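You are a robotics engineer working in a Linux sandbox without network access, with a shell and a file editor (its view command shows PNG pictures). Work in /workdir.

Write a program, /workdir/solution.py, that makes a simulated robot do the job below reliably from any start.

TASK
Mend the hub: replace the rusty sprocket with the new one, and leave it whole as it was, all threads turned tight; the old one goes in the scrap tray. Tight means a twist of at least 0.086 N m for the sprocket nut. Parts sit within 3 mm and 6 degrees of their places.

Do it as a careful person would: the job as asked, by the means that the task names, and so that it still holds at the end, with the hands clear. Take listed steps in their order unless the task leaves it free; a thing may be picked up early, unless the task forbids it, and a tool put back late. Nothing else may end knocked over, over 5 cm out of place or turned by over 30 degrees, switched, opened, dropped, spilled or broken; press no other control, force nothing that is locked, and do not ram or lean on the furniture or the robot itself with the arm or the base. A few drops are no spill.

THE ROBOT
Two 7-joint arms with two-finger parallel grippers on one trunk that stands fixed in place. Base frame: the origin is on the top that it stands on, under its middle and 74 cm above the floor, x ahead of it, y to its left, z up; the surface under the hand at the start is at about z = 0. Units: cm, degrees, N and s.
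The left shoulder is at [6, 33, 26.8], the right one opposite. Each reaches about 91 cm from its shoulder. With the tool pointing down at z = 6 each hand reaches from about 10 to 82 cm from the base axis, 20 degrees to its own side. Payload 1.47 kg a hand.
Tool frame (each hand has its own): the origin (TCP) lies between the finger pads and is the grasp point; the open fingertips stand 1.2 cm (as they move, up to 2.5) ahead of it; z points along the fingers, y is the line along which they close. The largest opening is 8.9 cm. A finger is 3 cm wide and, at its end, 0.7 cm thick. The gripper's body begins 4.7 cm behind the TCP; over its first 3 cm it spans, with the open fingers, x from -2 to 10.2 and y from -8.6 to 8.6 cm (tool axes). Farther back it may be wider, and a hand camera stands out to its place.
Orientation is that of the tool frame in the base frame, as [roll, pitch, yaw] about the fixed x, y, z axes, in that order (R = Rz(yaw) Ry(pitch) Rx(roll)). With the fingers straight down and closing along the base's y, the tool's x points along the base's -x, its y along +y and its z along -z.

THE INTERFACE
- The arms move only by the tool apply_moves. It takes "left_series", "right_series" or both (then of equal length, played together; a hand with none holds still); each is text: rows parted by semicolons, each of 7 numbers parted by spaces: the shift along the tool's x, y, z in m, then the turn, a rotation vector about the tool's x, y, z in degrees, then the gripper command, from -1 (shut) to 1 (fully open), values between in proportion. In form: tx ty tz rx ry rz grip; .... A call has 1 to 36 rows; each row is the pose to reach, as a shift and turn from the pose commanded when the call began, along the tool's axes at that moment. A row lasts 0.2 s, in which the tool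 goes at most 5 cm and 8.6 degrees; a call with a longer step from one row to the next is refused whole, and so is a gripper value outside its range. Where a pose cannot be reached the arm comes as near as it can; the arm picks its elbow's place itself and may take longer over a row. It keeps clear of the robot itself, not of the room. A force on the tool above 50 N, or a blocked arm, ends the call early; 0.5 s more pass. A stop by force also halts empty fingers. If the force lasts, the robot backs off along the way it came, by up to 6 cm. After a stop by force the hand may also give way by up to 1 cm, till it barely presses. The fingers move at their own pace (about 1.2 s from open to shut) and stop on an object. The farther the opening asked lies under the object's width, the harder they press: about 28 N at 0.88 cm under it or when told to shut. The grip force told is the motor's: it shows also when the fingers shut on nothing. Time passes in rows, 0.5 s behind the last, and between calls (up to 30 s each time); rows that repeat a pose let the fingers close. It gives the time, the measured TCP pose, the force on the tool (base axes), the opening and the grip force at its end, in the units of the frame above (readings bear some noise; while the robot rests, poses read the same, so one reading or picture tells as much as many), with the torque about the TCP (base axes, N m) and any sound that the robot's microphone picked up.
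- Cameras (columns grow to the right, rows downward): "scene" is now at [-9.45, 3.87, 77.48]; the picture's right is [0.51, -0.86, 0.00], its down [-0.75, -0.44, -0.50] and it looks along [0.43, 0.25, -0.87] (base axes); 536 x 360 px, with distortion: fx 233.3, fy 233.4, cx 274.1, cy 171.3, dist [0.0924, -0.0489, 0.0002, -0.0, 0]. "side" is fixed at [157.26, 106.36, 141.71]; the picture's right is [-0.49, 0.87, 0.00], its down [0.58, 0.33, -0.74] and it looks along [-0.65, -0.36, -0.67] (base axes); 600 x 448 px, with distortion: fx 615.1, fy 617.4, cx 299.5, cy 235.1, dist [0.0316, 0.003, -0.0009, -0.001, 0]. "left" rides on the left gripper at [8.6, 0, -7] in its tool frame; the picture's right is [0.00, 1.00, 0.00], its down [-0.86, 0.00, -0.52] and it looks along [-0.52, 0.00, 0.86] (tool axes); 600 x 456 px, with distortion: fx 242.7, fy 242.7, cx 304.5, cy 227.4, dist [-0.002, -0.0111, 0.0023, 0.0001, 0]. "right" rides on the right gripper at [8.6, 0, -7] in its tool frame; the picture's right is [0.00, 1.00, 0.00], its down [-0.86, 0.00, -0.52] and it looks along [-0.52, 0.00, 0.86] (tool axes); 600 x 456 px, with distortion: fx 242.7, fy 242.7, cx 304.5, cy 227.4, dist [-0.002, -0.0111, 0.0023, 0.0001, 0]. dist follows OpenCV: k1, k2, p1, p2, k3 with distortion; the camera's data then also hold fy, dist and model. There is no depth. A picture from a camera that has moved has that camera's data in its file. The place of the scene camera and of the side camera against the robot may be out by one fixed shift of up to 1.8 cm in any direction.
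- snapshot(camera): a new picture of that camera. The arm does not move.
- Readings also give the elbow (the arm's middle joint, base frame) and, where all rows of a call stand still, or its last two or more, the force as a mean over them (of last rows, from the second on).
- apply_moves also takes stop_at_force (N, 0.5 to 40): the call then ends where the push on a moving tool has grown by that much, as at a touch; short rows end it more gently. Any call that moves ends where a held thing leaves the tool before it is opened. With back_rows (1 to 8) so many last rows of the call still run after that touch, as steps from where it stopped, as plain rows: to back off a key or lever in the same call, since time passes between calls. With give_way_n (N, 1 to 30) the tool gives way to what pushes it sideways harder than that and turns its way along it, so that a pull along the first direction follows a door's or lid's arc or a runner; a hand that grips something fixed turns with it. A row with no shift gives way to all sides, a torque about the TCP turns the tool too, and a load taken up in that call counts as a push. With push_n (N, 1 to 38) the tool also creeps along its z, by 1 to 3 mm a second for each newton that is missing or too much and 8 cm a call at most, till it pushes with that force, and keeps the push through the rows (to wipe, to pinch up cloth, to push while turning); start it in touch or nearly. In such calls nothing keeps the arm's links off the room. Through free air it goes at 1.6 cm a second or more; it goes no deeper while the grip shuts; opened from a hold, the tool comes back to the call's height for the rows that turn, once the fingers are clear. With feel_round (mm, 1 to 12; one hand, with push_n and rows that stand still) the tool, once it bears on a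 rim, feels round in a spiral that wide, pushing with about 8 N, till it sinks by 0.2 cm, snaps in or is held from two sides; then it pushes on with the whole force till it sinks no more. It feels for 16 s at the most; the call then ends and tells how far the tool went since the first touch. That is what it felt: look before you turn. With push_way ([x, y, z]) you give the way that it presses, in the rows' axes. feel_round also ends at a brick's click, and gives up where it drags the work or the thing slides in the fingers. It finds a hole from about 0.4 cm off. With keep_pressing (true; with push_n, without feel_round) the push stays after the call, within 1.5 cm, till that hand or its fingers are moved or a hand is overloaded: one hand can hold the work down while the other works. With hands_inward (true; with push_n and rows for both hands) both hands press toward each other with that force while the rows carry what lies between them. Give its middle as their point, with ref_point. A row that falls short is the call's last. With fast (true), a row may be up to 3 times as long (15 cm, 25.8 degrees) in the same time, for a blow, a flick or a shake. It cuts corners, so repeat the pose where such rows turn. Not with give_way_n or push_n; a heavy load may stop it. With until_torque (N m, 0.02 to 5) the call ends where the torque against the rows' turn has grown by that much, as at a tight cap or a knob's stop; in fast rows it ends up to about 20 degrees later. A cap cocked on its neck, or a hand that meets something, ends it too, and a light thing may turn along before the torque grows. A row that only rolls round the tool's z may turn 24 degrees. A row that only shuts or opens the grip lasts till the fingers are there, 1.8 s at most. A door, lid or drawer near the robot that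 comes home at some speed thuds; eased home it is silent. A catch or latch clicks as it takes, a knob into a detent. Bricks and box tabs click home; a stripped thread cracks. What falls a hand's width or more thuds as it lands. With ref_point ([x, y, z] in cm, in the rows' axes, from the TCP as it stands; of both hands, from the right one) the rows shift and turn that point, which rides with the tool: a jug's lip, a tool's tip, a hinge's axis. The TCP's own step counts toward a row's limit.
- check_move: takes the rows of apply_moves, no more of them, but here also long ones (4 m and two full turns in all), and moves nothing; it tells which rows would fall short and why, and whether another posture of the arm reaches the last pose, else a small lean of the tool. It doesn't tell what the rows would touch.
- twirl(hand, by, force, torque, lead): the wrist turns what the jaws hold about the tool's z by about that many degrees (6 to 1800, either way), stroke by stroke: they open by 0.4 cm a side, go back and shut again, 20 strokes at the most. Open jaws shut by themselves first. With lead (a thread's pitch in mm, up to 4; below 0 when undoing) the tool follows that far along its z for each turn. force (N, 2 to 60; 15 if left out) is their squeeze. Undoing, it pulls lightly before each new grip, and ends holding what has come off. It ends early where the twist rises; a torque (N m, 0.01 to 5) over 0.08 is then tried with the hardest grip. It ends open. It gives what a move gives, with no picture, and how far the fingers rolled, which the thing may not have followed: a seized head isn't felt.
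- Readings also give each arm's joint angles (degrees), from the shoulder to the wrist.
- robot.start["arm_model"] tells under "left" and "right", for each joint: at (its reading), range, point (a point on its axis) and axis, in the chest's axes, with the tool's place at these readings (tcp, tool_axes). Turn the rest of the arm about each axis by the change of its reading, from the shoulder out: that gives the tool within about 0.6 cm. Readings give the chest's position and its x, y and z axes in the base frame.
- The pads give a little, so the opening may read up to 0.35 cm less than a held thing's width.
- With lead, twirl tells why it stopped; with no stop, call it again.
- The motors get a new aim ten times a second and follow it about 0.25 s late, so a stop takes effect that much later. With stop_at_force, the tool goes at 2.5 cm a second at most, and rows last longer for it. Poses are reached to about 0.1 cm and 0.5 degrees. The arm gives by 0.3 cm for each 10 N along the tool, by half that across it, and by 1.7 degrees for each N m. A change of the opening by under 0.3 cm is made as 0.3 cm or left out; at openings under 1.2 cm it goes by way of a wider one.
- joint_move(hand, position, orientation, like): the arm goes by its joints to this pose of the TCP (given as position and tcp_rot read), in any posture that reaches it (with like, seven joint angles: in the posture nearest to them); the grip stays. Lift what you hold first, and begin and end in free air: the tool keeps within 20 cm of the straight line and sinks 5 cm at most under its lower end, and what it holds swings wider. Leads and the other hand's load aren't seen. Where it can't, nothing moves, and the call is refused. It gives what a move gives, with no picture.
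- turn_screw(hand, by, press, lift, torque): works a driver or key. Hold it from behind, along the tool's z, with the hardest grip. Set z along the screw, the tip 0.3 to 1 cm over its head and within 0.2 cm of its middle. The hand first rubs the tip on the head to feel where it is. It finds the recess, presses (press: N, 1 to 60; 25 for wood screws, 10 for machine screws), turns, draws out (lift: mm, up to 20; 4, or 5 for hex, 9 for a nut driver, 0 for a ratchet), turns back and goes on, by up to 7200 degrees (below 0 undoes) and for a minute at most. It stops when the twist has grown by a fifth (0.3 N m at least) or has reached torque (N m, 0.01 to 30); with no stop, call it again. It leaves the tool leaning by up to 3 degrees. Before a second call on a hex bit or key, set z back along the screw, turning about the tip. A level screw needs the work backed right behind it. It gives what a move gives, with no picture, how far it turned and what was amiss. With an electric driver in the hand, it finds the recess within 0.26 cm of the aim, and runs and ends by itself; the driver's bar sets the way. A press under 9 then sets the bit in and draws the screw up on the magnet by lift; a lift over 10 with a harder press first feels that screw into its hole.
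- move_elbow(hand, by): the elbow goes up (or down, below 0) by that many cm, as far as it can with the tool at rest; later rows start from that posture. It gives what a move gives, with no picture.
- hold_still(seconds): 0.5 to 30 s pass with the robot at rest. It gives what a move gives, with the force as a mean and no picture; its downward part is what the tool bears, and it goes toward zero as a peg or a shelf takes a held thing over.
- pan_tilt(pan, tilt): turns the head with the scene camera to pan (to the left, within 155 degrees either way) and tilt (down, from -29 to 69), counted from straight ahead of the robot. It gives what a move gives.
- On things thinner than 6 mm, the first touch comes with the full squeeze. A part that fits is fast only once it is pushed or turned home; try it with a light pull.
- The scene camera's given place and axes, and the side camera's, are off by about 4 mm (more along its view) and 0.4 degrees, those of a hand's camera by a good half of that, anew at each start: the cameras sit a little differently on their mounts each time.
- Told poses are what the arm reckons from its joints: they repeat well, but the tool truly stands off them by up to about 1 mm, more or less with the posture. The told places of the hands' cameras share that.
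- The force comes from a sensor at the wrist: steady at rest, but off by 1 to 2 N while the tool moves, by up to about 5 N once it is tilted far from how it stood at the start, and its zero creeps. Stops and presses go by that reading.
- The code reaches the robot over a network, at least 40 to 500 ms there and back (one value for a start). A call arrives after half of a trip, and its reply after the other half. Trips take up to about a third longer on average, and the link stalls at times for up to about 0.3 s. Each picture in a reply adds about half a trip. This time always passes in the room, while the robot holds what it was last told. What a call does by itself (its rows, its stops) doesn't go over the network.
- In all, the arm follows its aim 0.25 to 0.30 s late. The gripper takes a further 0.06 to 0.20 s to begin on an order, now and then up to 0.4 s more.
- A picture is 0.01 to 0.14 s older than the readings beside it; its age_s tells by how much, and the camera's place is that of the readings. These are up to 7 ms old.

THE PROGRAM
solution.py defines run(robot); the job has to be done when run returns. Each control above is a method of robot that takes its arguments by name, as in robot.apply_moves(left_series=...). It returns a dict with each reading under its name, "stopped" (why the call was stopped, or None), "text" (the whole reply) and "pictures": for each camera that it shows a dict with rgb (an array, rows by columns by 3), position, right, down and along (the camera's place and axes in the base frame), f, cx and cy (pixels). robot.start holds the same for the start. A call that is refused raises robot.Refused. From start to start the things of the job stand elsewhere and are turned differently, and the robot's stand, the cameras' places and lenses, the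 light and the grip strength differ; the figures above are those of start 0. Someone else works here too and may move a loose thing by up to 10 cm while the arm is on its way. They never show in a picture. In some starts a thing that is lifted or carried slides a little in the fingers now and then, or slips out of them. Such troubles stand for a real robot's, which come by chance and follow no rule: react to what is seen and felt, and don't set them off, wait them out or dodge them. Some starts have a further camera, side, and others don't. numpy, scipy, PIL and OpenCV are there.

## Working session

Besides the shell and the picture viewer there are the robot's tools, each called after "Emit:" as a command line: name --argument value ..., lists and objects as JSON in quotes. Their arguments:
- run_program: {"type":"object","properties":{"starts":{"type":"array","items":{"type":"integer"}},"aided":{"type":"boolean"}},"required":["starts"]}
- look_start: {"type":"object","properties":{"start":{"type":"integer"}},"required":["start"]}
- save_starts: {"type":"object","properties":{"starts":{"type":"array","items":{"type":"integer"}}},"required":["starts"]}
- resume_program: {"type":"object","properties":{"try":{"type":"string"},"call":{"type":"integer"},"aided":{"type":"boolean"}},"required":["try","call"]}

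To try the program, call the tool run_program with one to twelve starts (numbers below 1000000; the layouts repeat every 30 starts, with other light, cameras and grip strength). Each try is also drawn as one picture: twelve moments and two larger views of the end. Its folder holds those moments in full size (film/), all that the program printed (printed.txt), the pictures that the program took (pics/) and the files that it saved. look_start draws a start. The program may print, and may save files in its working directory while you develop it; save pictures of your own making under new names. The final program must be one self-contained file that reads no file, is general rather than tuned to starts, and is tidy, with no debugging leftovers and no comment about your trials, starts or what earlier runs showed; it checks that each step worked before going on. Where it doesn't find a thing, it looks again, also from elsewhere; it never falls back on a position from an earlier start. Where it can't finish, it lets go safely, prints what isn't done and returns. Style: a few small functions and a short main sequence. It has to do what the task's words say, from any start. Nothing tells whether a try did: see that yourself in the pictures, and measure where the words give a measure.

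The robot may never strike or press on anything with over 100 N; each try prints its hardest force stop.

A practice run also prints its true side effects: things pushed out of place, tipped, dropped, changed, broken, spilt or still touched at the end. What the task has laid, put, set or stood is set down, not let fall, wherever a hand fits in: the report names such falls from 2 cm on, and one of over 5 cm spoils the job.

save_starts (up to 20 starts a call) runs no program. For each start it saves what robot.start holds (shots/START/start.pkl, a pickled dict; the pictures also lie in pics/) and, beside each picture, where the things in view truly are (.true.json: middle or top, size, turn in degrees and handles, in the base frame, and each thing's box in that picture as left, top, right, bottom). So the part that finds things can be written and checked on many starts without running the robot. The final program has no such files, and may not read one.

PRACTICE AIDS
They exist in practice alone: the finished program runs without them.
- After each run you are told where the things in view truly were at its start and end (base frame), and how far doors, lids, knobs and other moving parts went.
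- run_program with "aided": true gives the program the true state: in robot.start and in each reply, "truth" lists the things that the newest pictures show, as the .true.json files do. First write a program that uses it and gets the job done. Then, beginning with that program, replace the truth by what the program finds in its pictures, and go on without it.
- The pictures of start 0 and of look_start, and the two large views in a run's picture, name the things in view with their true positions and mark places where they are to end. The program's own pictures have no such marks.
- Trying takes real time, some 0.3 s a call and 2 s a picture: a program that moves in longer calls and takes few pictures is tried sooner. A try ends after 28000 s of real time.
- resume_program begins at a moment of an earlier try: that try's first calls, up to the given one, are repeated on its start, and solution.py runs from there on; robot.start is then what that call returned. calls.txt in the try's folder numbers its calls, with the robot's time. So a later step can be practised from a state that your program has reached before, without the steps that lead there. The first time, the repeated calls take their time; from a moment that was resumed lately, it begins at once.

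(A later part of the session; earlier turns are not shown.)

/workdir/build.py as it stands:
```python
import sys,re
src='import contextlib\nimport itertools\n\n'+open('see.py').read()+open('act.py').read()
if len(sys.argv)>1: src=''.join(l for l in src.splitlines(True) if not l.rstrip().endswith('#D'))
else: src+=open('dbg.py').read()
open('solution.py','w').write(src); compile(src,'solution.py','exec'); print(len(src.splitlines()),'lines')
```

```bash
cd /workdir && sed -n 400,900p act.py; cat dbg.py
```

```text
    def touch_down(self, place, yaw, pitch=0):
        """Lowers the pitched fingers till they, or the nut in them, meet the ground at this place."""
        pose = pitched(place + 2.5 * UP, yaw, pitch)
        self.hand.travel(pose[:3], yaw, pose[4:6])
        self.hand.feel(pose[2] - 4, step=0.25)

    def lift_nut(self, least, most):
        hand = self.hand
        hand.grip(SHUT)
        log('taken', hand.gap, hand.place, level=1)  #D
        hand.expect_gap(least, most, WIDE)
        if hand.feel(hand.aim[2] + 1.2, force=6, step=0.3):
            hand.grip(WIDE)
            raise Setback('what the fingers hold is not loose')

    def take_standing_nut(self, place):
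        """Takes a nut that stands on the open bench by its flats."""
        hand = self.hand
        hand.grip(ROUND_NUT)
        hand.travel(at(place, OVER_NUT + 2), self.roomy_yaws(place)[0])
        score, face, flat = spot_nut_face(hand.look(), at(place, NUT_HEIGHT), 1.5)
        log('nut', score, face, flat, level=1)  #D
        if score < 0.75:
            raise Setback('no nut stands where one was seen')
        hand.travel(at(face, OVER_NUT + 2), self.roomy_yaws(face, flat + 90, 60)[0])
        hand.settle(at(face, OVER_NUT + 1))
        if hand.feel(OVER_NUT, force=4, step=0.25) and hand.place[2] > OVER_NUT + 0.25:
            raise Setback('the fingers do not go round a loose nut')
        self.lift_nut(FLATS - 0.15, FLATS + 0.1)

    def grab_nut(self, place):
        """Tries from one side after another to lift a nut, however it lies; tells whether that has worked."""
        for yaw in self.roomy_yaws(place, bearing(self.hub - place))[:4]:
            with contextlib.suppress(Setback):
                self.hand.grip(WIDE)
                self.touch_down(place, yaw, TIPPING[0] if place[2] < HUB_TOP - 2 else 0)
                self.lift_nut(0.88, 2.1)
                return True
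            log('no grab', yaw - self.hand.easy_yaw(place), self.hand.place)  #D
        return False

    def right_nut(self, spot):
        """Sets a badly held nut down, feels how it lies and tips it over till it stands on its flange."""
        hand = self.hand
        hand.travel(at(spot, TRAVEL))
        yaws = [yaw for yaw in self.roomy_yaws(spot, outline=LEANING) if apart(spot + 15 * heading(yaw), hand.shoulder) > 32]
        yaw = next((yaw for yaw in yaws if hand.reaches(*(pitched(spot, yaw, pitch) for pitch in (0, *TIPPING)))), yaws[0])
        across = hand.easy_yaw(spot, yaw + 90, 180)
        for _ in range(6):
            self.touch_down(spot, across)
            for roll in (0, 30, -30, 60, -60, 90):
                hand.regrip(at(spot, OVER_NUT), hand.easy_yaw(spot, across + roll, 180), WIDE)
                log('scan', roll, hand.gap, level=2)  #D
                if hand.gap < 1.55:
                    break
            if 1.1 < hand.gap < 1.55:
                break
            hand.move(yaw=across)
            for pitch, opening in zip(TIPPING, (WIDE, SHUT)):
                hand.grip(opening)
                hand.move(at(hand.aim, 5))
                self.touch_down(spot, yaw, pitch)
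                log('tip', hand.gap, hand.place, yaw - hand.easy_yaw(spot), hand.read('joint angles').round(), level=1)  #D
            hand.grip(WIDE)
            hand.move(at(hand.aim, 5), lean=(0, 0))
        hand.grip(WIDE)
        hand.move(at(hand.aim, 8))

    def pick_nut(self, spot):
        """Finds a loose nut and takes it by its flats; one that lies badly is first set right at the spot."""
        known = list(self.ignored)
        for place in self.sightings():
            if min(apart(place, 0 * UP), apart(place, self.hand.shoulder) - 6) < 11 or any(apart(place, other) < 1.2 for other in known):
                continue
            known.append(place)
            log('candidate', place, level=1)  #D
            if place[2] < 1.2 and apart(place, self.hub) > HUB_REACH:
                with contextlib.suppress(Setback):
                    return self.take_standing_nut(place)
            if self.grab_nut(place):
                self.right_nut(spot)
                raise Setback('a nut had to be set right')
        raise Setback('no loose nut is in sight')

    def set_nut_down(self, spot):
        """Stands the nut on the bench."""
        hand = self.hand
        if not hand.holding:
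            self.pick_nut(spot)
        hand.travel(at(spot, OVER_NUT + 1), self.roomy_yaws(spot, hand.aim[3], 60)[0])
        if not hand.feel(OVER_NUT - 0.6):
            raise Setback('the nut does not meet the bench')
        log('set down at', hand.place, self.nut_in_hand(), level=1)  #D
        hand.grip(ROUND_NUT)
        hand.move(at(hand.aim, 8))

    def take_nuts_off(self):
        self.backdrop = self.look_round()
        for count, (stud, spot) in enumerate(zip(self.studs, self.spots)):
            self.ignored = self.studs[:count] + self.studs[count + 1:] + self.spots[:count]
            with contextlib.suppress(Slip):
                self.undo_nut(stud)
            insist(self.set_nut_down, spot)

    def start_nut(self, stud, spot):
        """Fetches a nut, sets it over the stud's end and turns it till the thread holds it."""
        hand = self.hand
        if hand.holding:
            self.set_nut_down(spot)
        self.pick_nut(spot)
        held = self.nut_in_hand()
        above = at(stud, STUD_TOP + OVER_NUT + 0.5)
        hand.travel(above + UP, hand.easy_yaw(stud) + STROKE / 2)
        if not np.linalg.norm(self.nut_in_hand() - held) < 0.25:
            raise Setback('the nut has slid in the fingers')
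        for offset in [0 * UP, *(0.09 * heading(np.arange(0, 720, 144))), *(0.18 * heading(np.arange(0, 1440, 160)))]:
            hand.settle(above + offset - hand.axes[:, 0] * held[0])
            hand.feel(THREAD_START + OVER_NUT - 0.25, step=0.07)
            log('nut down', offset[:2], hand.place[2], hand.read('contact_force'), level=1)  #D
            if hand.place[2] < STUD_TOP + OVER_NUT - 0.25:
                break
        else:
            raise Setback('the nut does not go over its stud')
        place = at(stud, hand.aim[2] - 0.08)
        for stroke in range(4):
            place = self.turn_nut_on(place, regrip=stroke > 0)[0]
            if stroke and self.on_thread():
                return place
            if stroke:
                hand.feel(place[2] - 0.1, step=0.07)
        raise Setback('the nut does not catch its thread')

    def turn_nut_on(self, place, regrip=True):
        """One stroke down the thread; gives the place for the next, and whether the nut has come to bear."""
        hand = self.hand
        if regrip:
            place = self.take_flats(place, hand.easy_yaw(place) + STROKE / 2)
        place = at(place, max(place[2] - PITCH * STROKE / 360, HUB_TOP + OVER_NUT))
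        start = hand.aim[3]  #D
        bears = hand.move(place, hand.aim[3] - STROKE, roll=23.5, until_torque=0.1)
        log('on', hand.gap, hand.read('contact_force'), hand.read('moment')[2], place, start - hand.aim[3], bears, level=2)  #D
        return hand.centred(place), bears

    def run_nut_down(self, place):
        """Turns the started nut till it bears on the sprocket; gives the yaw of its flats."""
        for stroke in range(14):
            place, bears = self.turn_nut_on(place)
            if bears and stroke > 4:
                log('snug', stroke, self.hand.read('joint angles').round(), level=1)  #D
                self.hand.grip(ROUND_NUT)
                return self.hand.aim[3]
        raise Setback('a nut does not run down')

    def put_nuts_on(self):
        self.backdrop, self.ignored, self.flats = self.look_round(), [], []
        for stud, spot in zip(self.studs, self.spots):
            self.hand.whereabouts = spot
            self.flats.append(self.run_nut_down(insist(self.start_nut, stud, spot, tries=8)))
            self.ignored.append(stud)

    def tighten(self, stud, flat):
        """Turns the nut on, a little at a time, till it bears the twist asked for with some to spare."""
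        hand = self.hand
        place = self.reach_nut(stud, hand.easy_yaw(stud, flat, 60))
        zero, twists = hand.twist(), [0, 0]
        self.take_flats(place, hand.aim[3])
        for _ in range(20):
            hand.move(yaw=hand.aim[3] - 2)
            twists.append(hand.read('moment')[2] - zero)
            if twists[-1] > 2.4 * TIGHT or np.mean(twists[-3:]) > 1.35 * TIGHT:
                log('tight', zero, np.array(twists[2:]), hand.gap)  #D
                return hand.grip(ROUND_NUT)
        log('NOT tight', np.array(twists))  #D
        hand.grip(ROUND_NUT)
        raise Setback('a nut does not get tight')

    def tighten_nuts(self):
        for stud, flat in zip(self.studs, self.flats):
            insist(self.tighten, stud, flat, tries=3)

    def locate_sprocket(self, rusty, near, half, lean=(0, 0)):
        """A sprocket's top as seen from where the hand stands: place and axes, or None."""
        view = self.hand.look()
        level = [(near[2], lean)] + [(z, (0, 0)) for z in (PLATE, REST_TOP, STUD_TOP)]
        tipped = [(z + 7.6 * np.sin(np.radians(tilt)), tilt * heading(way)[:2])
                  for z, tilt in ((PLATE, 25), (PLATE, 50), (HUB_TOP - 1, 25)) for way in np.arange(0.0, 360, 45)]
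        for planes in (level, tipped):
            guesses = [spot_sprocket(view, rusty, at(near, z), half, lean) for z, lean in planes]
            for score, place, axes in sorted(guesses, key=lambda guess: -guess[0])[:3]:
                share, place, axes, _ = fit_sprocket([view], rusty, place, axes)
                log('locate', score, share, place, tilt_of(axes), level=2)  #D
                if score > 0.25 and share > 0.6:
                    return place, axes if tilt_of(axes) > 2.5 else spin(bearing(axes[:, 0]))
        return None

    def find_sprocket(self, rusty):
        """Looks for a sprocket, first where it was last."""
        hand = self.hand
        for near in (hand.whereabouts, self.hub):
            for roll in (0, 120, -120):
                hand.travel(at(near, LOOKOUT + 3), hand.easy_yaw(near) + roll)
                found = self.locate_sprocket(rusty, at(near, min(near[2], HUB_TOP)), 18)
                if found:
                    return found
        raise Setback('a sprocket is nowhere in sight')

    def sprocket_grasp(self, place, axes):
        """The pose with the fingers in two opposite windows, square to the sprocket if the arm can do that."""
        hand, lean, normal = self.hand, lean_of(axes), axes[:, 2]
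        yaws = self.roomy_yaws(place, bearing((turn([*-lean, 0]) @ axes)[:, 0]), 90)
        yaws.sort(key=lambda yaw: heading(yaw) @ normal < -0.05)
        for pitch, yaw in itertools.product((0, 6, -6, 12, -12, 18, -18), yaws):
            pose = np.array([*place, yaw, *lean + pitch * heading(yaw + 90)[:2], ROUND_SPROCKET])
            along = tool_axes(pose)[:, 2]
            pose[:3] -= normal * PLATE / 2 + along * (OVER_SPROCKET + PLATE / 2 + 0.026 * abs(pitch))
            above = np.append(at(place, LOOKOUT), pose[3:])
            if apart(place - WRIST * along, hand.shoulder) > FOLDED and hand.reaches((hand.aim + above) / 2, above, pose):
                log('grasp', pitch, pose, level=1)  #D
                return pose
        raise Setback('a sprocket is out of reach')

    def pick_sprocket(self, rusty):
        """Finds a sprocket, takes it by two opposite windows and lifts it free."""
        hand = self.hand
        hand.grip(ROUND_SPROCKET)
        place, axes = self.find_sprocket(rusty)
        grasp = self.sprocket_grasp(place, axes)
        hand.travel(grasp[:3] + 2.5 * axes[:, 2], grasp[3], grasp[4:6], LOOKOUT)
        found = self.locate_sprocket(rusty, place, 4, lean_of(axes))
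        if not found or apart(found[0], place) > 1.5:
            raise Setback('the sprocket is not where it was seen')
        grasp[:3] += found[0] - place
        grasp[3] += wrap(bearing((axes.T @ found[1])[:, 0]), 90)
        hand.move(yaw=grasp[3])
        hand.settle(grasp[:3] + 1.5 * axes[:, 2])
        hand.move(grasp[:3], step=0.25, stop_at_force=5)
        if np.linalg.norm(hand.place - grasp[:3]) > 0.35:
            raise Setback('the fingers do not go into the windows')
        hand.grip(SHUT)
        log('gripped', hand.gap, hand.read('contact_force'), level=1)  #D
        hand.expect_gap(6.8, 8, ROUND_SPROCKET)
        if hand.ease(2.4) < 1.9:
            self.let_sprocket_go(2.4)
            raise Setback('the sprocket sticks')

    def let_sprocket_go(self, depth):
        """Lowers the sprocket till it rests, opens the fingers and rises."""
        hand = self.hand
        hand.feel(hand.aim[2] - depth, force=7, step=0.2)
        log('let go at', hand.place, hand.read('contact_force'), level=1)  #D
        hand.grip(ROUND_SPROCKET)
        hand.move(at(hand.aim, LOOKOUT))

    def carry_to_tray(self):
        """Brings the held sprocket over the middle of the tray, wherever that stands now."""
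        hand = self.hand
        for z in (11, 11, 24, 11):
            hand.travel(at(self.tray, z), self.roomy_yaws(self.tray, hand.aim[3], 90)[0], height=LOOKOUT)
            view = hand.look()
            view.cover(hand.place + hand.axes[:, 2] * 1.4 + 8 * heading(np.arange(0, 360, 15)))
            score, tray, _ = spot_tray(view, self.tray, 13, 0.08)
            log('tray', score, tray, T('scrap'), level=1)  #D
            if score > 0.5:
                self.tray = tray
                if apart(tray, hand.place) < 2.5:
                    return hand.move(at(tray, 8))
        raise Setback('the scrap tray is not in sight')

    def scrap_sprocket(self):
        if not self.hand.holding:
            self.pick_sprocket(True)
        self.carry_to_tray()
        self.let_sprocket_go(6.3)
        found = self.locate_sprocket(True, at(self.tray, TRAY_FLOOR + PLATE), 8)
        log('old', found and found[0], T('rusty'))  #D
        if not found or tilt_of(found[1]) > 5 or apart(found[0], self.tray) > 4:
            raise Setback('the rusty sprocket does not lie in the tray')

    def line_up_sprocket(self, goal):
        """Brings the held sprocket level to the goal, with its holes over the studs."""
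        hand = self.hand
        for _ in range(6):
            view, guess = hand.look(), hand.place + hand.axes[:, 2] * OVER_SPROCKET
            for pitch in (0, 10, -10, 20, -20):
                share, place, axes, _ = fit_sprocket([view], False, guess, hand.axes @ turn([0, pitch, 0]) @ FLIP)
                if share > 0.6:
                    break
            else:
                self.let_sprocket_go(LOOKOUT - HUB_TOP)
                raise Setback('the sprocket has slid in the fingers')
            lean, twist = -lean_of(axes), wrap(self.hub_yaw - bearing(axes[:, 0]), 90)
            log('level', share, goal - place, lean, twist, (place - hand.place) @ hand.axes, level=2)  #D
            if apart(goal, place) < 0.035 and abs(goal[2] - place[2]) < 0.15 and abs(twist) < 0.3 and np.hypot(*lean) < 0.8:
                return
            shift = goal + turn([*lean, twist]) @ (hand.place - place) - hand.place
            hand.arrive(hand.aim[:3] + shift * (1 if np.hypot(*shift[:2]) > 0.15 else [0.6, 0.6, 1]), hand.aim[3] + twist, hand.aim[4:6] + lean)

    def mount_sprocket(self):
        hand = self.hand
        if not hand.holding:
            self.pick_sprocket(False)
        above = at(self.hub, STUD_TOP + PLATE + 0.45)
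        hand.travel(at(self.hub, TRAVEL), hand.easy_yaw(self.hub, self.hub_yaw, 90), height=LOOKOUT)
        for offset in [0 * UP, 0 * UP, *(0.07 * heading(np.arange(0, 360, 90)))]:
            self.line_up_sprocket(above + offset)
            depth = hand.ease(-2.7)
            log('new down by', depth, offset[:2])  #D
            if depth > 0.9:
                break
            hand.move(hand.aim[:3] + depth * UP)
        self.let_sprocket_go(2)
        found = self.locate_sprocket(False, self.hub, 3)
        log('new', found and (found[0] - self.hub, tilt_of(found[1])), T('new'))  #D
        if not found or tilt_of(found[1]) > 2 or np.linalg.norm(found[0] - self.hub) > 0.3:
            raise Setback('the new sprocket does not sit on the hub')

    def scrap_old_sprocket(self):
        self.hand.whereabouts = self.hub
        insist(self.scrap_sprocket)

    def fit_new_sprocket(self):
        self.hand.whereabouts = self.new
        insist(self.mount_sprocket)


def run(robot):
    job = Job(robot)
    steps = [job.find_hub, job.survey, job.take_nuts_off, job.scrap_old_sprocket,
             job.fit_new_sprocket, job.put_nuts_on, job.tighten_nuts]
    try:
        while steps:
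            steps[0]()
            steps.pop(0)
        print('The hub is mended.')
    except Setback as setback:
        dbg_setback(steps[0], setback)  #D
        print(f'Stopped, as {setback}. Not done:', ', '.join(step.__name__.replace('_', ' ') for step in steps))
    if job.hand:
        job.hand.withdraw()


import pickle, time, traceback
np.set_printoptions(precision=2, suppress=True, linewidth=220)
_S = dict(t=0, n=0, truth={}, all=[], looks=[], lines=[], saved={}, off=0)
def _fmt(v):
    if isinstance(v, (float, np.floating)): return '%.2f' % v
    if isinstance(v, np.ndarray): return '[' + ' '.join(_fmt(float(x)) for x in v.ravel()).replace('.00 ', ' ') + ']'
    if isinstance(v, (tuple, list)): return '(' + ' '.join(_fmt(x) for x in v) + ')'
    return str(v)
def log(*a, level=0):
    line = '%d c%d ' % (_S['t'], _S['n']) + ' '.join(_fmt(x) for x in a)
    _S['lines'].append(' ' * level + line)
    open('log.txt', 'a').write(' ' * level + line + '\n')
def T(name):
    return [(t.get('centre') or t.get('top'), t['yaw'], t.get('tilt')) for k, t in _S['truth'].items() if k.startswith(name)][:1]
def dbg_setback(step, setback):
    hand = step.__self__.hand
    log('SETBACK', step.__name__, setback, hand.place, hand.gap)
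    dbg_truth(hand)
def dbg_truth(hand):
    r = hand.robot.snapshot(camera=hand.side); dbg_look(hand); r2 = hand.robot.snapshot(camera='scene')
    things = {str(t.get('centre')): t for t in r.get('truth', []) + r2.get('truth', [])}.values()
    log('   T', '; '.join('%s %s %s' % (t['name'].replace('sprocket', '').strip(), _fmt(np.array(t['centre'])), t['tilt']) for t in things if 'sprocket' in t['name'] and 'rest' not in t['name']))
def dbg_look(hand):
    _S['looks'].append(dict(n=_S['n'], side=hand.side, tcp=hand.place, R=hand.axes, gap=hand.gap, err=hand.mount_error.copy(), truth=_S['all'], who=[f.name for f in traceback.extract_stack()[-5:-1]]))
def dbg_save(k, v): _S['saved'][k] = v
def dbg_play(hand, end, options):
    e = np.linalg.norm(hand.place - end[:3]); w = abs(wrap(hand.yaw - end[3])); stop = hand.reading['stopped']
    if stop: log('stopped' if options and 'asked' in stop else 'STOP', stop[:75], hand.place, hand.read('joint angles').round(), level=3 if options else 0)
    if e > 0.45 or w > 2: log('OFF AIM', hand.place, end, hand.yaw, hand.read('joint angles').round())
class _Robot:
    def __init__(s, r): s.r = r; s.start = r.start; s.Refused = r.Refused; s.note(r.start)
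    def note(s, r):
        _S['t'] = r.get('t', _S['t'])
        if 'truth' in r and r.get('pictures'):
            _S['all'] = r['truth']
            for t in r['truth']:
                o = _S['truth'].get(t['name'])
                if o and t['name'] in ('scrap tray', 'sprocket rest', 'leaflet') and apart(o['centre'], t['centre']) > 0.3: log('MOVED', t['name'], o['centre'], t['centre'])
                _S['truth'][t['name']] = t
        return r
    def __getattr__(s, name):
        def f(**kw):
            _S['n'] += 1
            return s.note(getattr(s.r, name)(**kw))
        return f
_run = run
def run(robot):
    t0 = time.time()
    try: _run(_Robot(robot))
    except Exception: print(traceback.format_exc()[-700:])
    finally:
        print('t', int(_S['t']), 'real', int(time.time() - t0))
        pickle.dump((_S['looks'], _S['saved']), open('looks.pkl', 'wb'))
```

```bash
cd /workdir && python build.py && cp act.py act_v3.py && cp see.py see_v3.py && ls runs | tail -5 && cat sm.sh sm2.sh ed.py ld.py
```

```text
1082 lines
024_start28
024_start29
024_start32
024_start35
024_start43
for s in $2; do echo == $s; grep -E "DROP|RESULT|SETBACK|candidate|taken|no grab|scan|tip |STOP|XX" runs/$1_start$s/log.txt | awk '/ tip /{printf "t%s ",$4; next}/scan/{printf "s%s ",$5; next}/taken/{printf "taken%s ",$4; next}/no grab/{printf "NG ", $5; next}/candidate/{printf "cand%s,%s,%s ",$4,$5,$6; next}/RESULT/{print "=>",$4,$5,$6; next}/set right/{printf "| "; next}/in sight/{printf "NONE "; next}/DROP/{printf "%s %s %s %s %s tilt%s r%s: ",$1,$2,$4,$5,$6,$7,$8; next}{printf "%s ",substr($0,1,110)}' | cut -c1-420; done
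for s in $2; do echo == $s; grep -E "DROP|SETBACK|  T |DONE|FAILED|STOP|OFF AIM| grasp |new down" runs/$1_start$s/log.txt | sed -E 's/nut \[[^]]*\] [0-9]*;? ?//g; s/\.00//g; s/([0-9]\.[0-9])[0-9]/\1/g' | awk '/dropped/{next} /DROP/{printf "\n%s %s D%s,%s,%s ",$1,$2,$5,$6,$7; next} /  T /{$1="";$2=""; printf "%s ",$0; next} / grasp /{printf "g%s ",$4; next} /SETBACK/{$1="";$2="";$3="";$4=""; printf "SB%s ",substr($0,1,60); next} {$1="";$2="";printf "%s ",substr($0,1,90)}' | tr -s ' ' | cut -c1-$3; echo; done
class Ed:
    def __init__(s,f): s.f=f; s.s=open(f).read()
    def __call__(s,a,b):
        assert s.s.count(a)==1,(s.s.count(a),a); s.s=s.s.replace(a,b); open(s.f,'w').write(s.s)
    def between(s,a,b,new):
        i=s.s.index(a); j=s.s.index(b,i); s.s=s.s[:i]+new+s.s[j:]; open(s.f,'w').write(s.s)
import pickle,glob,json,cv2,numpy as np
def load(run):
    L,saved=pickle.load(open(f'runs/{run}/looks.pkl','rb'))
    side=L[0]['side']; files=[f for f in sorted(glob.glob(f'runs/{run}/pics/*_{side}.png')) if not f.split('/')[-1].startswith('000')]
    assert len(files)==len(L),(len(files),len(L))
    for l,f in zip(L,files):
        j=json.load(open(f[:-4]+'.json')); l['file']=f; l['pic']={k:(np.array(v) if isinstance(v,list) else v) for k,v in j.items()}
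    return L,saved
def pic(l):
    p=dict(l['pic']); p['rgb']=cv2.imread(l['file'])[...,::-1].copy(); return p
```

Emit:
run_program --starts '[19,100,101,102,103,104,105,106,107,108,109,112]'

```text
start 19: the program ran to its end; ended at 1288 s after 619 calls; force stops 0; side effects: none; picture: runs/025_start19/film.png
truly, at the start (base frame, cm): new sprocket middle [16.0, 12.3, 2.0], turned -174.0 degrees; sprocket nut middle [30.8, 28.3, 10.0], turned -135.0 degrees; sprocket nut middle [35.3, 32.8, 10.0], turned -135.0 degrees; sprocket nut middle [30.8, 37.3, 10.0], turned -135.0 degrees; sprocket nut middle [26.3, 32.8, 10.0], turned -135.0 degrees; rusty sprocket middle [30.8, 32.8, 9.2], turned -135.0 degrees; scrap top [55.9, 51.0, 0.4], turned -136.0 degrees; leaflet middle [56.4, 9.2, 13.3], turned -136.0 degrees; sprocket rest middle [16.0, 12.3, 0.8], turned -174.0 degrees
truly, at the end (base frame, cm): new sprocket middle [30.9, 32.8, 9.2], turned -135.0 degrees; sprocket nut middle [30.8, 28.3, 10.0], turned 73.0 degrees; sprocket nut middle [35.3, 32.8, 10.0], turned -158.0 degrees; sprocket nut middle [30.8, 37.3, 10.0], turned 94.0 degrees; sprocket nut middle [26.3, 32.8, 10.0], turned 83.0 degrees; rusty sprocket middle [55.9, 51.0, 0.8], turned -45.0 degrees; scrap top [55.9, 51.0, 0.4], turned -136.0 degrees; leaflet middle [56.4, 9.2, 13.3], turned -136.0 degrees; scrap tray middle [55.9, 51.0, 1.8], turned -136.0 degrees; sprocket rest middle [16.0, 12.3, 0.8], turned -174.0 degrees
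Once more, as the held part has slipped out.
The hub is mended.
t 1288 real 1611

start 100: the program ran to its end; ended at 1562 s after 679 calls; force stops 0; side effects: none; picture: runs/025_start100/film.png
truly, at the start (base frame, cm): new sprocket middle [19.4, 14.9, 2.0], turned -166.0 degrees; sprocket nut middle [30.8, 28.3, 10.0], turned -135.0 degrees; sprocket nut middle [35.3, 32.8, 10.0], turned -135.0 degrees; sprocket nut middle [30.8, 37.3, 10.0], turned -135.0 degrees; sprocket nut middle [26.3, 32.8, 10.0], turned -135.0 degrees; rusty sprocket middle [30.8, 32.8, 9.2], turned -135.0 degrees; scrap top [51.3, 52.7, 0.4], turned -105.0 degrees; scrap tray middle [51.3, 52.7, 1.8], turned -105.0 degrees; leaflet middle [56.0, 12.5, 13.3], turned -149.0 degrees
truly, at the end (base frame, cm): new sprocket middle [30.9, 32.8, 9.2], turned -135.0 degrees; sprocket nut middle [30.8, 28.3, 10.0], turned 70.0 degrees; sprocket nut middle [35.3, 32.8, 10.0], turned -158.0 degrees; sprocket nut middle [30.8, 37.3, 10.0], turned -121.0 degrees; sprocket nut middle [26.3, 32.8, 10.0], turned -160.0 degrees; rusty sprocket middle [51.4, 53.0, 0.8], turned -45.0 degrees; scrap top [51.3, 52.7, 0.4], turned -105.0 degrees; leaflet middle [56.0, 12.5, 13.3], turned -149.0 degrees; sprocket rest middle [19.4, 14.9, 0.8], turned -166.0 degrees; scrap tray middle [51.3, 52.7, 1.8], turned -105.0 degrees
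The hub is mended.
t 1561 real 1971

start 101: the program ran to its end; ended at 1534 s after 693 calls; force stops 0; side effects: rs worn was dropped, not set down; picture: runs/025_start101/film.png
truly, at the start (base frame, cm): new sprocket middle [12.2, 15.3, 2.0], turned -134.0 degrees; sprocket nut middle [30.8, 28.3, 10.0], turned -135.0 degrees; sprocket nut middle [35.3, 32.8, 10.0], turned -135.0 degrees; sprocket nut middle [30.8, 37.3, 10.0], turned -135.0 degrees; sprocket nut middle [26.3, 32.8, 10.0], turned -135.0 degrees; rusty sprocket middle [30.8, 32.8, 9.2], turned -135.0 degrees; scrap top [44.5, 57.3, 0.4], turned -134.0 degrees; scrap tray middle [44.5, 57.3, 1.8], turned -134.0 degrees; leaflet middle [56.8, 8.7, 13.3], turned -150.0 degrees; sprocket rest middle [12.2, 15.3, 0.8], turned -134.0 degrees
truly, at the end (base frame, cm): new sprocket middle [30.8, 32.8, 9.2], turned -135.0 degrees; sprocket nut middle [30.8, 28.3, 10.0], turned 72.0 degrees; sprocket nut middle [35.3, 32.8, 10.0], turned 82.0 degrees; sprocket nut middle [30.8, 37.3, 10.0], turned 94.0 degrees; sprocket nut middle [26.3, 32.8, 10.0], turned 82.0 degrees; rusty sprocket middle [44.9, 56.9, 0.8], turned 35.0 degrees; scrap top [44.5, 57.3, 0.4], turned -134.0 degrees; leaflet middle [56.8, 8.7, 13.3], turned -150.0 degrees; scrap tray middle [44.5, 57.3, 1.8], turned -134.0 degrees; sprocket rest middle [12.1, 15.3, 0.8], turned -134.0 degrees
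Once more, as the held part has slipped out.
Once more, as the held part has slipped out.
The hub is mended.
t 1534 real 1838

start 102: the program ran to its end; ended at 1554 s after 627 calls; force stops 0; side effects: none; picture: runs/025_start102/film.png
truly, at the start (base frame, cm): new sprocket middle [24.5, -3.2, 2.0], turned 136.0 degrees; sprocket nut middle [35.4, -23.8, 10.0], turned 135.0 degrees; sprocket nut middle [39.9, -28.3, 10.0], turned 135.0 degrees; sprocket nut middle [44.4, -23.8, 10.0], turned 135.0 degrees; sprocket nut middle [39.9, -19.3, 10.0], turned 135.0 degrees; rusty sprocket middle [39.9, -23.8, 9.2], turned 135.0 degrees; scrap top [63.3, -44.4, 0.4], turned 130.0 degrees; leaflet middle [29.4, -53.9, 13.3], turned 136.0 degrees; sprocket rest middle [24.5, -3.2, 0.8], turned 136.0 degrees; scrap tray middle [63.3, -44.4, 1.8], turned 130.0 degrees
truly, at the end (base frame, cm): new sprocket middle [39.9, -23.7, 9.2], turned 135.0 degrees; sprocket nut middle [35.4, -23.8, 10.0], turned -22.0 degrees; sprocket nut middle [39.9, -28.3, 10.0], turned 152.0 degrees; sprocket nut middle [44.4, -23.8, 10.0], turned 36.0 degrees; sprocket nut middle [39.9, -19.3, 10.0], turned 105.0 degrees; rusty sprocket middle [62.9, -44.3, 0.8], turned 45.0 degrees; scrap top [63.3, -44.4, 0.4], turned 130.0 degrees; leaflet middle [29.4, -53.9, 13.3], turned 136.0 degrees; scrap tray middle [63.3, -44.4, 1.8], turned 130.0 degrees; sprocket rest middle [24.5, -3.2, 0.8], turned 136.0 degrees
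The hub is mended.
t 1553 real 1912

start 103: the program ran to its end; ended at 1370 s after 629 calls; force stops 0; side effects: none; picture: runs/025_start103/film.png
truly, at the start (base frame, cm): new sprocket middle [17.9, 16.7, 2.0], turned -117.0 degrees; sprocket nut middle [30.8, 28.3, 10.0], turned -135.0 degrees; sprocket nut middle [35.3, 32.8, 10.0], turned -135.0 degrees; sprocket nut middle [30.8, 37.3, 10.0], turned -135.0 degrees; sprocket nut middle [26.3, 32.8, 10.0], turned -135.0 degrees; rusty sprocket middle [30.8, 32.8, 9.2], turned -135.0 degrees; scrap top [57.5, 49.0, 0.4], turned -159.0 degrees; sprocket rest middle [17.9, 16.7, 0.8], turned -117.0 degrees; scrap tray middle [57.5, 49.0, 1.8], turned -159.0 degrees; leaflet middle [61.9, 6.9, 13.3], turned -147.0 degrees
truly, at the end (base frame, cm): new sprocket middle [30.9, 32.8, 9.2], turned -135.0 degrees; sprocket nut middle [30.8, 28.3, 10.0], turned -8.0 degrees; sprocket nut middle [35.3, 32.8, 10.0], turned 82.0 degrees; sprocket nut middle [30.8, 37.3, 10.0], turned 91.0 degrees; sprocket nut middle [26.3, 32.8, 10.0], turned 81.0 degrees; rusty sprocket middle [57.3, 48.8, 0.8], turned -135.0 degrees; scrap top [57.5, 49.0, 0.4], turned -159.0 degrees; sprocket rest middle [17.9, 16.8, 0.8], turned -117.0 degrees; scrap tray middle [57.5, 49.0, 1.8], turned -159.0 degrees
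The hub is mended.
t 1370 real 1729

start 104: the program ran to its end; ended at 49 s after 32 calls; force stops 0; side effects: none; picture: runs/025_start104/film.png
truly, at the start (base frame, cm): new sprocket middle [19.8, 8.9, 2.0], turned -104.0 degrees; sprocket nut middle [30.8, 28.3, 10.0], turned -135.0 degrees; sprocket nut middle [35.3, 32.8, 10.0], turned -135.0 degrees; sprocket nut middle [30.8, 37.3, 10.0], turned -135.0 degrees; sprocket nut middle [26.3, 32.8, 10.0], turned -135.0 degrees; rusty sprocket middle [30.8, 32.8, 9.2], turned -135.0 degrees; scrap top [53.7, 54.3, 0.4], turned -165.0 degrees; leaflet middle [61.0, 8.7, 13.3], turned -142.0 degrees; scrap tray middle [53.7, 54.3, 1.8], turned -165.0 degrees; sprocket rest middle [19.8, 8.9, 0.8], turned -104.0 degrees
truly, at the end (base frame, cm): new sprocket middle [19.8, 8.9, 2.0], turned -104.0 degrees; sprocket nut middle [30.8, 28.3, 10.0], turned -135.0 degrees; sprocket nut middle [35.3, 32.8, 10.0], turned -135.0 degrees; sprocket nut middle [30.8, 37.3, 10.0], turned -135.0 degrees; sprocket nut middle [26.3, 32.8, 10.0], turned -135.0 degrees; rusty sprocket middle [30.8, 32.8, 9.2], turned -135.0 degrees; scrap top [53.7, 54.3, 0.4], turned -165.0 degrees; sprocket rest middle [19.8, 8.9, 0.8], turned -104.0 degrees
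Stopped, as the scrap tray or the new sprocket is not in sight. Not done: survey, take nuts off, scrap old sprocket, fit new sprocket, put nuts on, tighten nuts
t 48 real 59

start 105: the program ran to its end; ended at 1318 s after 592 calls; force stops 0; side effects: none; picture: runs/025_start105/film.png
truly, at the start (base frame, cm): new sprocket middle [16.4, 19.2, 2.0], turned -119.0 degrees; sprocket nut middle [30.8, 28.3, 10.0], turned -135.0 degrees; sprocket nut middle [35.3, 32.8, 10.0], turned -135.0 degrees; sprocket nut middle [30.8, 37.3, 10.0], turned -135.0 degrees; sprocket nut middle [26.3, 32.8, 10.0], turned -135.0 degrees; rusty sprocket middle [30.8, 32.8, 9.2], turned -135.0 degrees; scrap top [46.5, 52.1, 0.4], turned -156.0 degrees; leaflet middle [60.9, 7.6, 13.3], turned -132.0 degrees; sprocket rest middle [16.4, 19.2, 0.8], turned -119.0 degrees; scrap tray middle [46.5, 52.1, 1.8], turned -156.0 degrees
truly, at the end (base frame, cm): new sprocket middle [30.9, 32.8, 9.2], turned -135.0 degrees; sprocket nut middle [30.8, 28.3, 10.0], turned -169.0 degrees; sprocket nut middle [35.3, 32.8, 10.0], turned -159.0 degrees; sprocket nut middle [30.8, 37.3, 10.0], turned -147.0 degrees; sprocket nut middle [26.3, 32.8, 10.0], turned -157.0 degrees; rusty sprocket middle [46.4, 51.9, 0.8], turned -45.0 degrees; scrap top [46.5, 52.1, 0.4], turned -156.0 degrees; scrap tray middle [46.5, 52.1, 1.8], turned -156.0 degrees; sprocket rest middle [16.4, 19.2, 0.8], turned -119.0 degrees; leaflet middle [60.9, 7.6, 13.3], turned -132.0 degrees
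The hub is mended.
t 1318 real 1701

start 106: the program ran to its end; ended at 1556 s after 726 calls; force stops 0; side effects: rs worn was dropped, not set down; picture: runs/025_start106/film.png
truly, at the start (base frame, cm): new sprocket middle [16.0, 9.6, 2.0], turned -115.0 degrees; sprocket nut middle [30.8, 28.3, 10.0], turned -135.0 degrees; sprocket nut middle [35.3, 32.8, 10.0], turned -135.0 degrees; sprocket nut middle [30.8, 37.3, 10.0], turned -135.0 degrees; sprocket nut middle [26.3, 32.8, 10.0], turned -135.0 degrees; rusty sprocket middle [30.8, 32.8, 9.2], turned -135.0 degrees; scrap top [47.3, 53.3, 0.4], turned -148.0 degrees; scrap tray middle [47.3, 53.3, 1.8], turned -148.0 degrees; leaflet middle [57.5, 12.4, 13.3], turned -136.0 degrees; sprocket rest middle [16.0, 9.6, 0.8], turned -115.0 degrees
truly, at the end (base frame, cm): new sprocket middle [30.9, 32.8, 9.2], turned -135.0 degrees; sprocket nut middle [30.8, 28.3, 10.0], turned 70.0 degrees; sprocket nut middle [35.3, 32.8, 10.0], turned 80.0 degrees; sprocket nut middle [30.8, 37.3, 10.0], turned 91.0 degrees; sprocket nut middle [26.3, 32.8, 10.0], turned -100.0 degrees; rusty sprocket middle [46.2, 54.1, 0.8], turned -133.0 degrees; scrap top [46.5, 54.3, 0.4], turned -148.0 degrees; leaflet middle [57.5, 12.4, 13.3], turned -136.0 degrees; scrap tray middle [46.5, 54.3, 1.8], turned -148.0 degrees
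Once more, as the held part has slipped out.
Once more, as the held part has slipped out.
Once more, as a nut had to be set right.
The hub is mended.
t 1555 real 1881

start 107: the program ran to its end; ended at 1239 s after 595 calls; force stops 0; side effects: none; picture: runs/025_start107/film.png
truly, at the start (base frame, cm): new sprocket middle [23.1, -14.3, 2.0], turned -84.0 degrees; sprocket nut middle [21.8, 11.8, 10.0], turned -90.0 degrees; sprocket nut middle [21.8, 18.2, 10.0], turned -90.0 degrees; sprocket nut middle [15.4, 11.8, 10.0], turned -90.0 degrees; rusty sprocket middle [18.6, 15.0, 9.2], turned -90.0 degrees; scrap top [32.3, 40.8, 0.4], turned -110.0 degrees; scrap tray middle [32.3, 40.8, 1.8], turned -110.0 degrees; leaflet middle [60.8, 20.0, 13.3], turned -91.0 degrees; sprocket rest middle [23.1, -14.3, 0.8], turned -84.0 degrees
truly, at the end (base frame, cm): new sprocket middle [18.6, 15.0, 9.2], turned -90.0 degrees; sprocket nut middle [21.8, 11.8, 10.0], turned -92.0 degrees; sprocket nut middle [21.8, 18.2, 10.0], turned -79.0 degrees; sprocket nut middle [15.4, 18.2, 10.0], turned 119.0 degrees; sprocket nut middle [15.4, 11.8, 10.0], turned -104.0 degrees; rusty sprocket middle [32.1, 41.1, 0.8], turned 0.0 degrees; scrap top [32.3, 40.8, 0.4], turned -110.0 degrees; sprocket rest middle [23.1, -14.3, 0.8], turned -84.0 degrees
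The hub is mended.
t 1238 real 1604

start 108: the program ran to its end; ended at 1220 s after 580 calls; force stops 0; side effects: none; picture: runs/025_start108/film.png
truly, at the start (base frame, cm): new sprocket middle [37.6, -52.2, 2.0], turned -70.0 degrees; sprocket nut middle [35.3, -32.8, 10.0], turned -45.0 degrees; sprocket nut middle [30.8, -28.3, 10.0], turned -45.0 degrees; sprocket nut middle [26.3, -32.8, 10.0], turned -45.0 degrees; sprocket nut middle [30.8, -37.3, 10.0], turned -45.0 degrees; rusty sprocket middle [30.8, -32.8, 9.2], turned -45.0 degrees; scrap top [23.7, -8.7, 0.4], turned -69.0 degrees; sprocket rest middle [37.6, -52.2, 0.8], turned -70.0 degrees; leaflet middle [63.5, -4.9, 13.3], turned -43.0 degrees; scrap tray middle [23.7, -8.7, 1.8], turned -69.0 degrees
truly, at the end (base frame, cm): new sprocket middle [30.9, -32.8, 9.2], turned 45.0 degrees; sprocket nut middle [35.3, -32.8, 10.0], turned -157.0 degrees; sprocket nut middle [30.8, -28.3, 10.0], turned -145.0 degrees; sprocket nut middle [26.3, -32.8, 10.0], turned -155.0 degrees; sprocket nut middle [30.8, -37.3, 10.0], turned -165.0 degrees; rusty sprocket middle [23.4, -8.8, 0.8], turned -45.0 degrees; scrap top [23.7, -8.7, 0.4], turned -69.0 degrees; sprocket rest middle [37.6, -52.2, 0.8], turned -70.0 degrees; scrap tray middle [23.7, -8.7, 1.8], turned -69.0 degrees
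The hub is mended.
t 1220 real 1586

start 109: the program ran to its end; ended at 1291 s after 600 calls; force stops 0; side effects: none; picture: runs/025_start109/film.png
truly, at the start (base frame, cm): new sprocket middle [16.0, 12.3, 2.0], turned -174.0 degrees; sprocket nut middle [30.8, 28.3, 10.0], turned -135.0 degrees; sprocket nut middle [35.3, 32.8, 10.0], turned -135.0 degrees; sprocket nut middle [30.8, 37.3, 10.0], turned -135.0 degrees; sprocket nut middle [26.3, 32.8, 10.0], turned -135.0 degrees; rusty sprocket middle [30.8, 32.8, 9.2], turned -135.0 degrees; scrap top [55.9, 51.0, 0.4], turned -136.0 degrees; scrap tray middle [55.9, 51.0, 1.8], turned -136.0 degrees; leaflet middle [56.4, 9.2, 13.3], turned -136.0 degrees; sprocket rest middle [16.0, 12.3, 0.8], turned -174.0 degrees
truly, at the end (base frame, cm): new sprocket middle [30.9, 32.8, 9.2], turned -135.0 degrees; sprocket nut middle [30.8, 28.3, 10.0], turned 70.0 degrees; sprocket nut middle [35.3, 32.8, 10.0], turned -160.0 degrees; sprocket nut middle [30.8, 37.3, 10.0], turned -146.0 degrees; sprocket nut middle [26.3, 32.8, 10.0], turned 80.0 degrees; rusty sprocket middle [55.8, 50.8, 0.8], turned -45.0 degrees; scrap top [55.9, 51.0, 0.4], turned -136.0 degrees; leaflet middle [56.4, 9.2, 13.3], turned -136.0 degrees; scrap tray middle [55.9, 51.0, 1.8], turned -136.0 degrees; sprocket rest middle [16.0, 12.3, 0.8], turned -174.0 degrees
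The hub is mended.
t 1290 real 1626

start 112: the program ran to its end; ended at 1247 s after 562 calls; force stops 0; side effects: none; picture: runs/025_start112/film.png
truly, at the start (base frame, cm): new sprocket middle [59.4, 46.7, 2.0], turned 46.0 degrees; sprocket nut middle [39.9, 28.3, 10.0], turned 45.0 degrees; sprocket nut middle [35.4, 23.8, 10.0], turned 45.0 degrees; sprocket nut middle [39.9, 19.3, 10.0], turned 45.0 degrees; sprocket nut middle [44.4, 23.8, 10.0], turned 45.0 degrees; rusty sprocket middle [39.9, 23.8, 9.2], turned 45.0 degrees; scrap top [28.6, -1.3, 0.4], turned 73.0 degrees; scrap tray middle [28.6, -1.3, 1.8], turned 73.0 degrees; leaflet middle [23.0, 56.9, 13.3], turned 53.0 degrees
truly, at the end (base frame, cm): new sprocket middle [39.9, 23.8, 9.2], turned -45.0 degrees; sprocket nut middle [39.9, 28.3, 10.0], turned 16.0 degrees; sprocket nut middle [35.4, 23.8, 10.0], turned 64.0 degrees; sprocket nut middle [39.9, 19.3, 10.0], turned 61.0 degrees; sprocket nut middle [44.4, 23.8, 10.0], turned 8.0 degrees; rusty sprocket middle [28.3, -1.3, 0.8], turned 45.0 degrees; scrap top [28.6, -1.3, 0.4], turned 73.0 degrees; sprocket rest middle [59.4, 46.7, 0.8], turned 46.0 degrees
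The hub is mended.
t 1247 real 1569
```

```bash
cd /workdir && for s in 101 106; do echo == $s; grep -nE "SETBACK|tray|let go|gripped|grasp| old |locate|STOP|OFF AIM" runs/025_start$s/log.txt | cut -c1-200 | head -40; done; echo; cat runs/025_start104/log.txt | cut -c1-250; ls runs/025_start101 runs/025_start101/film | head -40
```

```text
== 101
5:48 c30 tray (0.93 [44.24 57.28 2.50] 45) () new (0.68 [12.07 15.11 2.30]) ()
70:   422 c164 STOP stopped in row 2 (left hand): the held thing left the tool; the commanded p [56.71 35.78 11.58] [-2 15 -1 118 1 47 12.00]
71:424 c165 SETBACK set_nut_down the held part has slipped out [56.71 35.78 11.53] 3.38
99:  575 c226 locate 0.65 0.88 [30.70 32.83 9.45] 0.22
100: 575 c227 grasp 0 [30.70 32.83 10.55 -224.99 0 0 8.30]
102:  582 c231 locate 0.70 0.92 [30.74 32.81 9.51] 0.95
106: 594 c237 gripped 7.42 [1 0 0.20]
123:620 c257 STOP stopped in row 4 (left hand): the held thing left the tool; the commanded p [43.44 55.80 18.51] [-22 -3 -9 128 -1 55 9.00]
124:622 c258 SETBACK scrap_sprocket the held part has slipped out [43.44 55.80 18.52] 3.38
126:  627 c263 locate 0.66 1.00 [42.35 54.58 2.58] 12.78
127: 627 c264 grasp 0 [42.53 54.75 3.65 -234.42 -8.64 9.42 8.30]
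128:  638 c268 locate 0.73 0.92 [42.47 54.58 2.70] 12.22
133: 652 c275 gripped 7.42 [-1.10 -0.70 0.40]
150: 682 c296 tray 0.91 [44.74 56.78 2.50] ()
152: 692 c299 let go at [44.78 56.82 2.16] [-0.30 -0.20 -5.00]
153:  695 c302 locate 0.77 0.99 [44.75 56.87 0.99] 1.03
154:695 c302 old [44.75 56.87 0.99] ()
157:  710 c312 locate 0.62 1.00 [12.03 15.52 2.34] 0.66
158: 710 c313 grasp -12 [12.30 15.27 3.71 -223.85 8.31 8.65 8.30]
159:  718 c315 locate 0.55 1.00 [12.07 15.39 2.33] 0.44
163: 730 c321 gripped 7.42 [-0.30 -0.20 0.10]
204: 788 c366 let go at [30.95 32.59 10.89] [1.10 -0.20 -5.30]
205:  791 c369 locate 0.62 0.95 [30.68 32.82 9.53] 0.43
309:1249 c556 OFF AIM [56.57 41.57 16.02] [56.49 41.61 16 -132.26 -11.10 10.09 3.40] -135.16 [-2 22 -14 99 14 73 27.00]
== 106
5:43 c29 tray (0.94 [47.34 53.33 2.50] 30) () new (0.68 [16.18 9.83 2.30]) ()
95:  535 c213 locate 0.65 0.92 [30.82 32.85 9.43] 0.39
96: 535 c214 grasp 0 [30.82 32.85 10.53 -135.37 0 0 8.30]
97:  540 c217 locate 0.72 0.86 [30.83 32.82 9.50] 0.49
100: 550 c222 gripped 7.41 [2.10 -0.90 -1.00]
117:572 c242 STOP stopped in row 4 (left hand): the held thing left the tool; the commanded p [47.40 53.37 18.52] [-23 1 -4 123 0 56 18.00]
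118:574 c243 SETBACK scrap_sprocket the held part has slipped out [47.36 53.37 18.53] 3.36
120:  578 c248 locate 0.77 1.00 [48.75 53.07 1.02] 1.09
121: 578 c249 grasp 0 [48.75 53.07 2.12 -133.89 0 0 8.30]
122:  586 c251 locate 0.76 0.91 [48.79 53.05 1.13] 0.30
126: 598 c257 gripped 7.41 [0.60 -1 -0.70]
143: 618 c275 tray 0.93 [46.34 54.33 2.50] ()
145: 628 c278 let go at [46.35 54.28 2.21] [1.10 -0.50 -5.90]
146:  632 c281 locate 0.74 0.99 [46.20 54.15 1.01] 1.20
147:632 c281 old [46.20 54.15 1.01] ()
149:  644 c290 locate 0.63 1.00 [16.02 9.60 2.29] 0.33
150: 644 c291 grasp 0 [16.02 9.60 3.39 -205.51 0 0 8.30]
152:  653 c295 locate 0.70 1.00 [16 9.59 2.31] 0.52
154: 661 c299 gripped 7.41 [1.60 -1.70 -1.00]
194: 710 c343 let go at [30.82 32.78 10.63] [0.90 -0.70 -6.10]
195:  712 c346 locate 0.68 0.93 [30.85 32.83 9.52] 0.43
281:1050 c492 STOP stopped in row 7 (left hand): the held thing left the tool; the commanded p [28.70 23.45 16.06] [11 -44 12 164 10 60 80.00]
282:1051 c493 SETBACK start_nut the held part has slipped out [28.69 23.47 16.03] 3.40
310:1199 c561 SETBACK start_nut a nut had to be set right [30.81 14.84 7.94] 3.44

   6 c3 straighten [-49 -30 16 120 8 89 145.00] [-28 -28 2 120 1 88 153.00] [0 0.03 0.00] None
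   17 c11 straighten [30 -49 -18 134 -13 94 18.00] [-1 -46 0 134 0 91 -0.00] [0.01 0.02 -0.02] None
   22 c15 straighten [26 -48 -16 134 -12 94 -74.00] [1 -46 -1 134 -1 91 -89.00] [0.01 -0.07 -0.03] None
43 c29 hub 0.82 [30.76 32.85 9.50] 45.00 [0.08 0.08 0.17 0.21 -0.24 0.37] ()
43 c29 tray (0.89 [53.26 54.35 2.50] 15) () new (0.33 [20.09 9.52 2.30]) ()
43 c29 SETBACK survey the scrap tray or the new sprocket is not in sight [30.65 33.01 14.48] 8.87
43 c31    T 
runs/025_start101:
calls.txt
film
film.png
log.txt
looks.pkl
pics
printed.txt
solution.py

runs/025_start101/film:
00_0s.png
01_49s.png
02_101s.png
03_167s.png
04_265s.png
05_408s.png
06_560s.png
07_692s.png
08_856s.png
09_1062s.png
10_1311s.png
11_1534s.png
```

```bash
cd /workdir && for s in 19 100 101 102 103 105 106 107 108 109 112; do echo == $s; grep -E " tight |NOT tight" runs/025_start$s/log.txt | cut -d' ' -f4- | cut -c1-150; done
```

```text
== 19
0.00 [0.11 0.19 0.14] 1.25
0.00 [0.09 0.17 0.17] 1.25
0.00 [0.18 0.18] 1.25
-0.00 [0.05 0.15 0.19] 1.25
== 100
-0.01 [0.16 0.18 0.22] 1.25
-0.01 [0.04 0.11 0.21] 1.25
-0.01 [0.18 0.26] 1.25
-0.01 [0.11 0.14 0.23] 1.25
== 101
0.02 [0.17 0.14 0.17] 1.30
0.02 [0.09 0.19 0.16] 1.22
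0.01 [0.15 0.21] 1.22
0.02 [0.14 0.16 0.17] 1.30
== 102
0.00 [0.09 0.15 0.21] 1.23
0.01 [0.11 0.13 0.13] 1.23
0.01 [0.10 0.20 0.23] 1.23
0.01 [0.05 0.15 0.21] 1.23
== 103
-0.01 [0.06 0.20 0.22] 1.25
-0.01 [0.11 0.20 0.22] 1.25
-0.01 [0.08 0.12 0.24] 1.25
-0.01 [0.14 0.18 0.22] 1.25
== 105
0.02 [0.07 0.12 0.25] 1.26
0.03 [0.08 0.17 0.18] 1.26
0.03 [0.06 0.12 0.18] 1.26
0.02 [0.12 0.19 0.23] 1.26
== 106
0.02 [0.08 0.17 0.25] 1.25
0.01 [0.09 0.17 0.23] 1.25
0.02 [0.13 0.24] 1.25
0.03 [0.12 0.24] 1.25
== 107
-0.01 [0.07 0.11 0.17] 1.25
-0.01 [0.05 0.14 0.20] 1.25
-0.01 [0.08 0.14 0.25] 1.25
0.00 [0.11 0.13 0.22] 1.25
== 108
-0.03 [0.14 0.18 0.12] 1.29
-0.02 [0.13 0.15 0.14] 1.29
-0.03 [0.17 0.15 0.14] 1.29
-0.01 [0.14 0.15 0.11] 1.29
== 109
0.01 [0.12 0.13 0.19] 1.22
0.01 [0.06 0.19 0.27] 1.22
0.02 [0.08 0.12 0.22] 1.22
0.01 [0.06 0.16 0.23] 1.22
== 112
0.00 [0.08 0.16 0.23] 1.25
0.00 [0.04 0.14 0.21] 1.25
0.00 [0.09 0.20 0.25] 1.25
0.02 [0.13 0.15 0.20] 1.25
```

```bash
cd /workdir && for d in runs/0{19,20,22,23,25}_start*; do [ -f $d/log.txt ] && grep -E -A2 "SETBACK (scrap_sprocket|mount_sprocket) the held" $d/log.txt | grep -E "SETBACK|  T " | cut -c1-190 | sed "s#^#$(basename $d) #"; done; ls runs | cut -d_ -f1 | uniq -c | tail -12; sed -n 252,262p runs/025_start101/calls.txt | cut -c1-200
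```

```text
022_start41 643 c237 SETBACK scrap_sprocket the held part has slipped out [30.84 32.90 12.96] 3.36
022_start41 643 c239    T new [12.20 15.30 2.00] 0; nut [53.80 38.90 0.50] 0; nut [57.80 42.90 0.50] 0; nut [51.90 33.90 0.50] 0; nut [58.80 37.90 0.50] 0; rusty [30.80 32.80 9.20] 0
022_start41 791 c327 SETBACK mount_sprocket the held part has slipped out [18.18 21.11 18.47] 3.39
022_start41 791 c329    T new [16.80 20 2.00] 0; nut [53.80 38.90 0.50] 0; nut [57.80 42.90 0.50] 0; nut [51.90 33.90 0.50] 0; nut [58.80 37.90 0.50] 0; rusty [44.40 57.50 0.80] 0
022_start9 633 c286 SETBACK mount_sprocket the held part has slipped out [29.72 25.40 18.46] 3.36
022_start9 633 c288    T new [22.30 20.10 1.40] 8; nut [52.80 37.80 0.50] 0; nut [56.80 34.80 0.50] 0; nut [51.80 32.90 0.50] 0; nut [56.90 40.90 0.50] 0; rusty [46.80 57.80 0.80] 0
025_start101 622 c258 SETBACK scrap_sprocket the held part has slipped out [43.44 55.80 18.52] 3.38
025_start101 622 c260    T 
025_start106 574 c243 SETBACK scrap_sprocket the held part has slipped out [47.36 53.37 18.53] 3.36
025_start106 574 c245    T 
025_start19 561 c240 SETBACK scrap_sprocket the held part has slipped out [30.79 32.79 12.54] 3.39
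025_start19 561 c242    T 
      4 014
      2 015
     12 016
      8 017
      4 018
      1 019
      1 020
      4 021
     12 022
      1 023
     10 024
     12 025
252 612.5 s apply_moves
253 613.7 s apply_moves
254 615.1 s apply_moves
255 616.9 s apply_moves
256 618.7 s apply_moves
257 620.7 s apply_moves
258 622.4 s apply_moves
259 622.6 s snapshot
260 623.0 s snapshot
261 624.9 s apply_moves
262 627.1 s apply_moves
```

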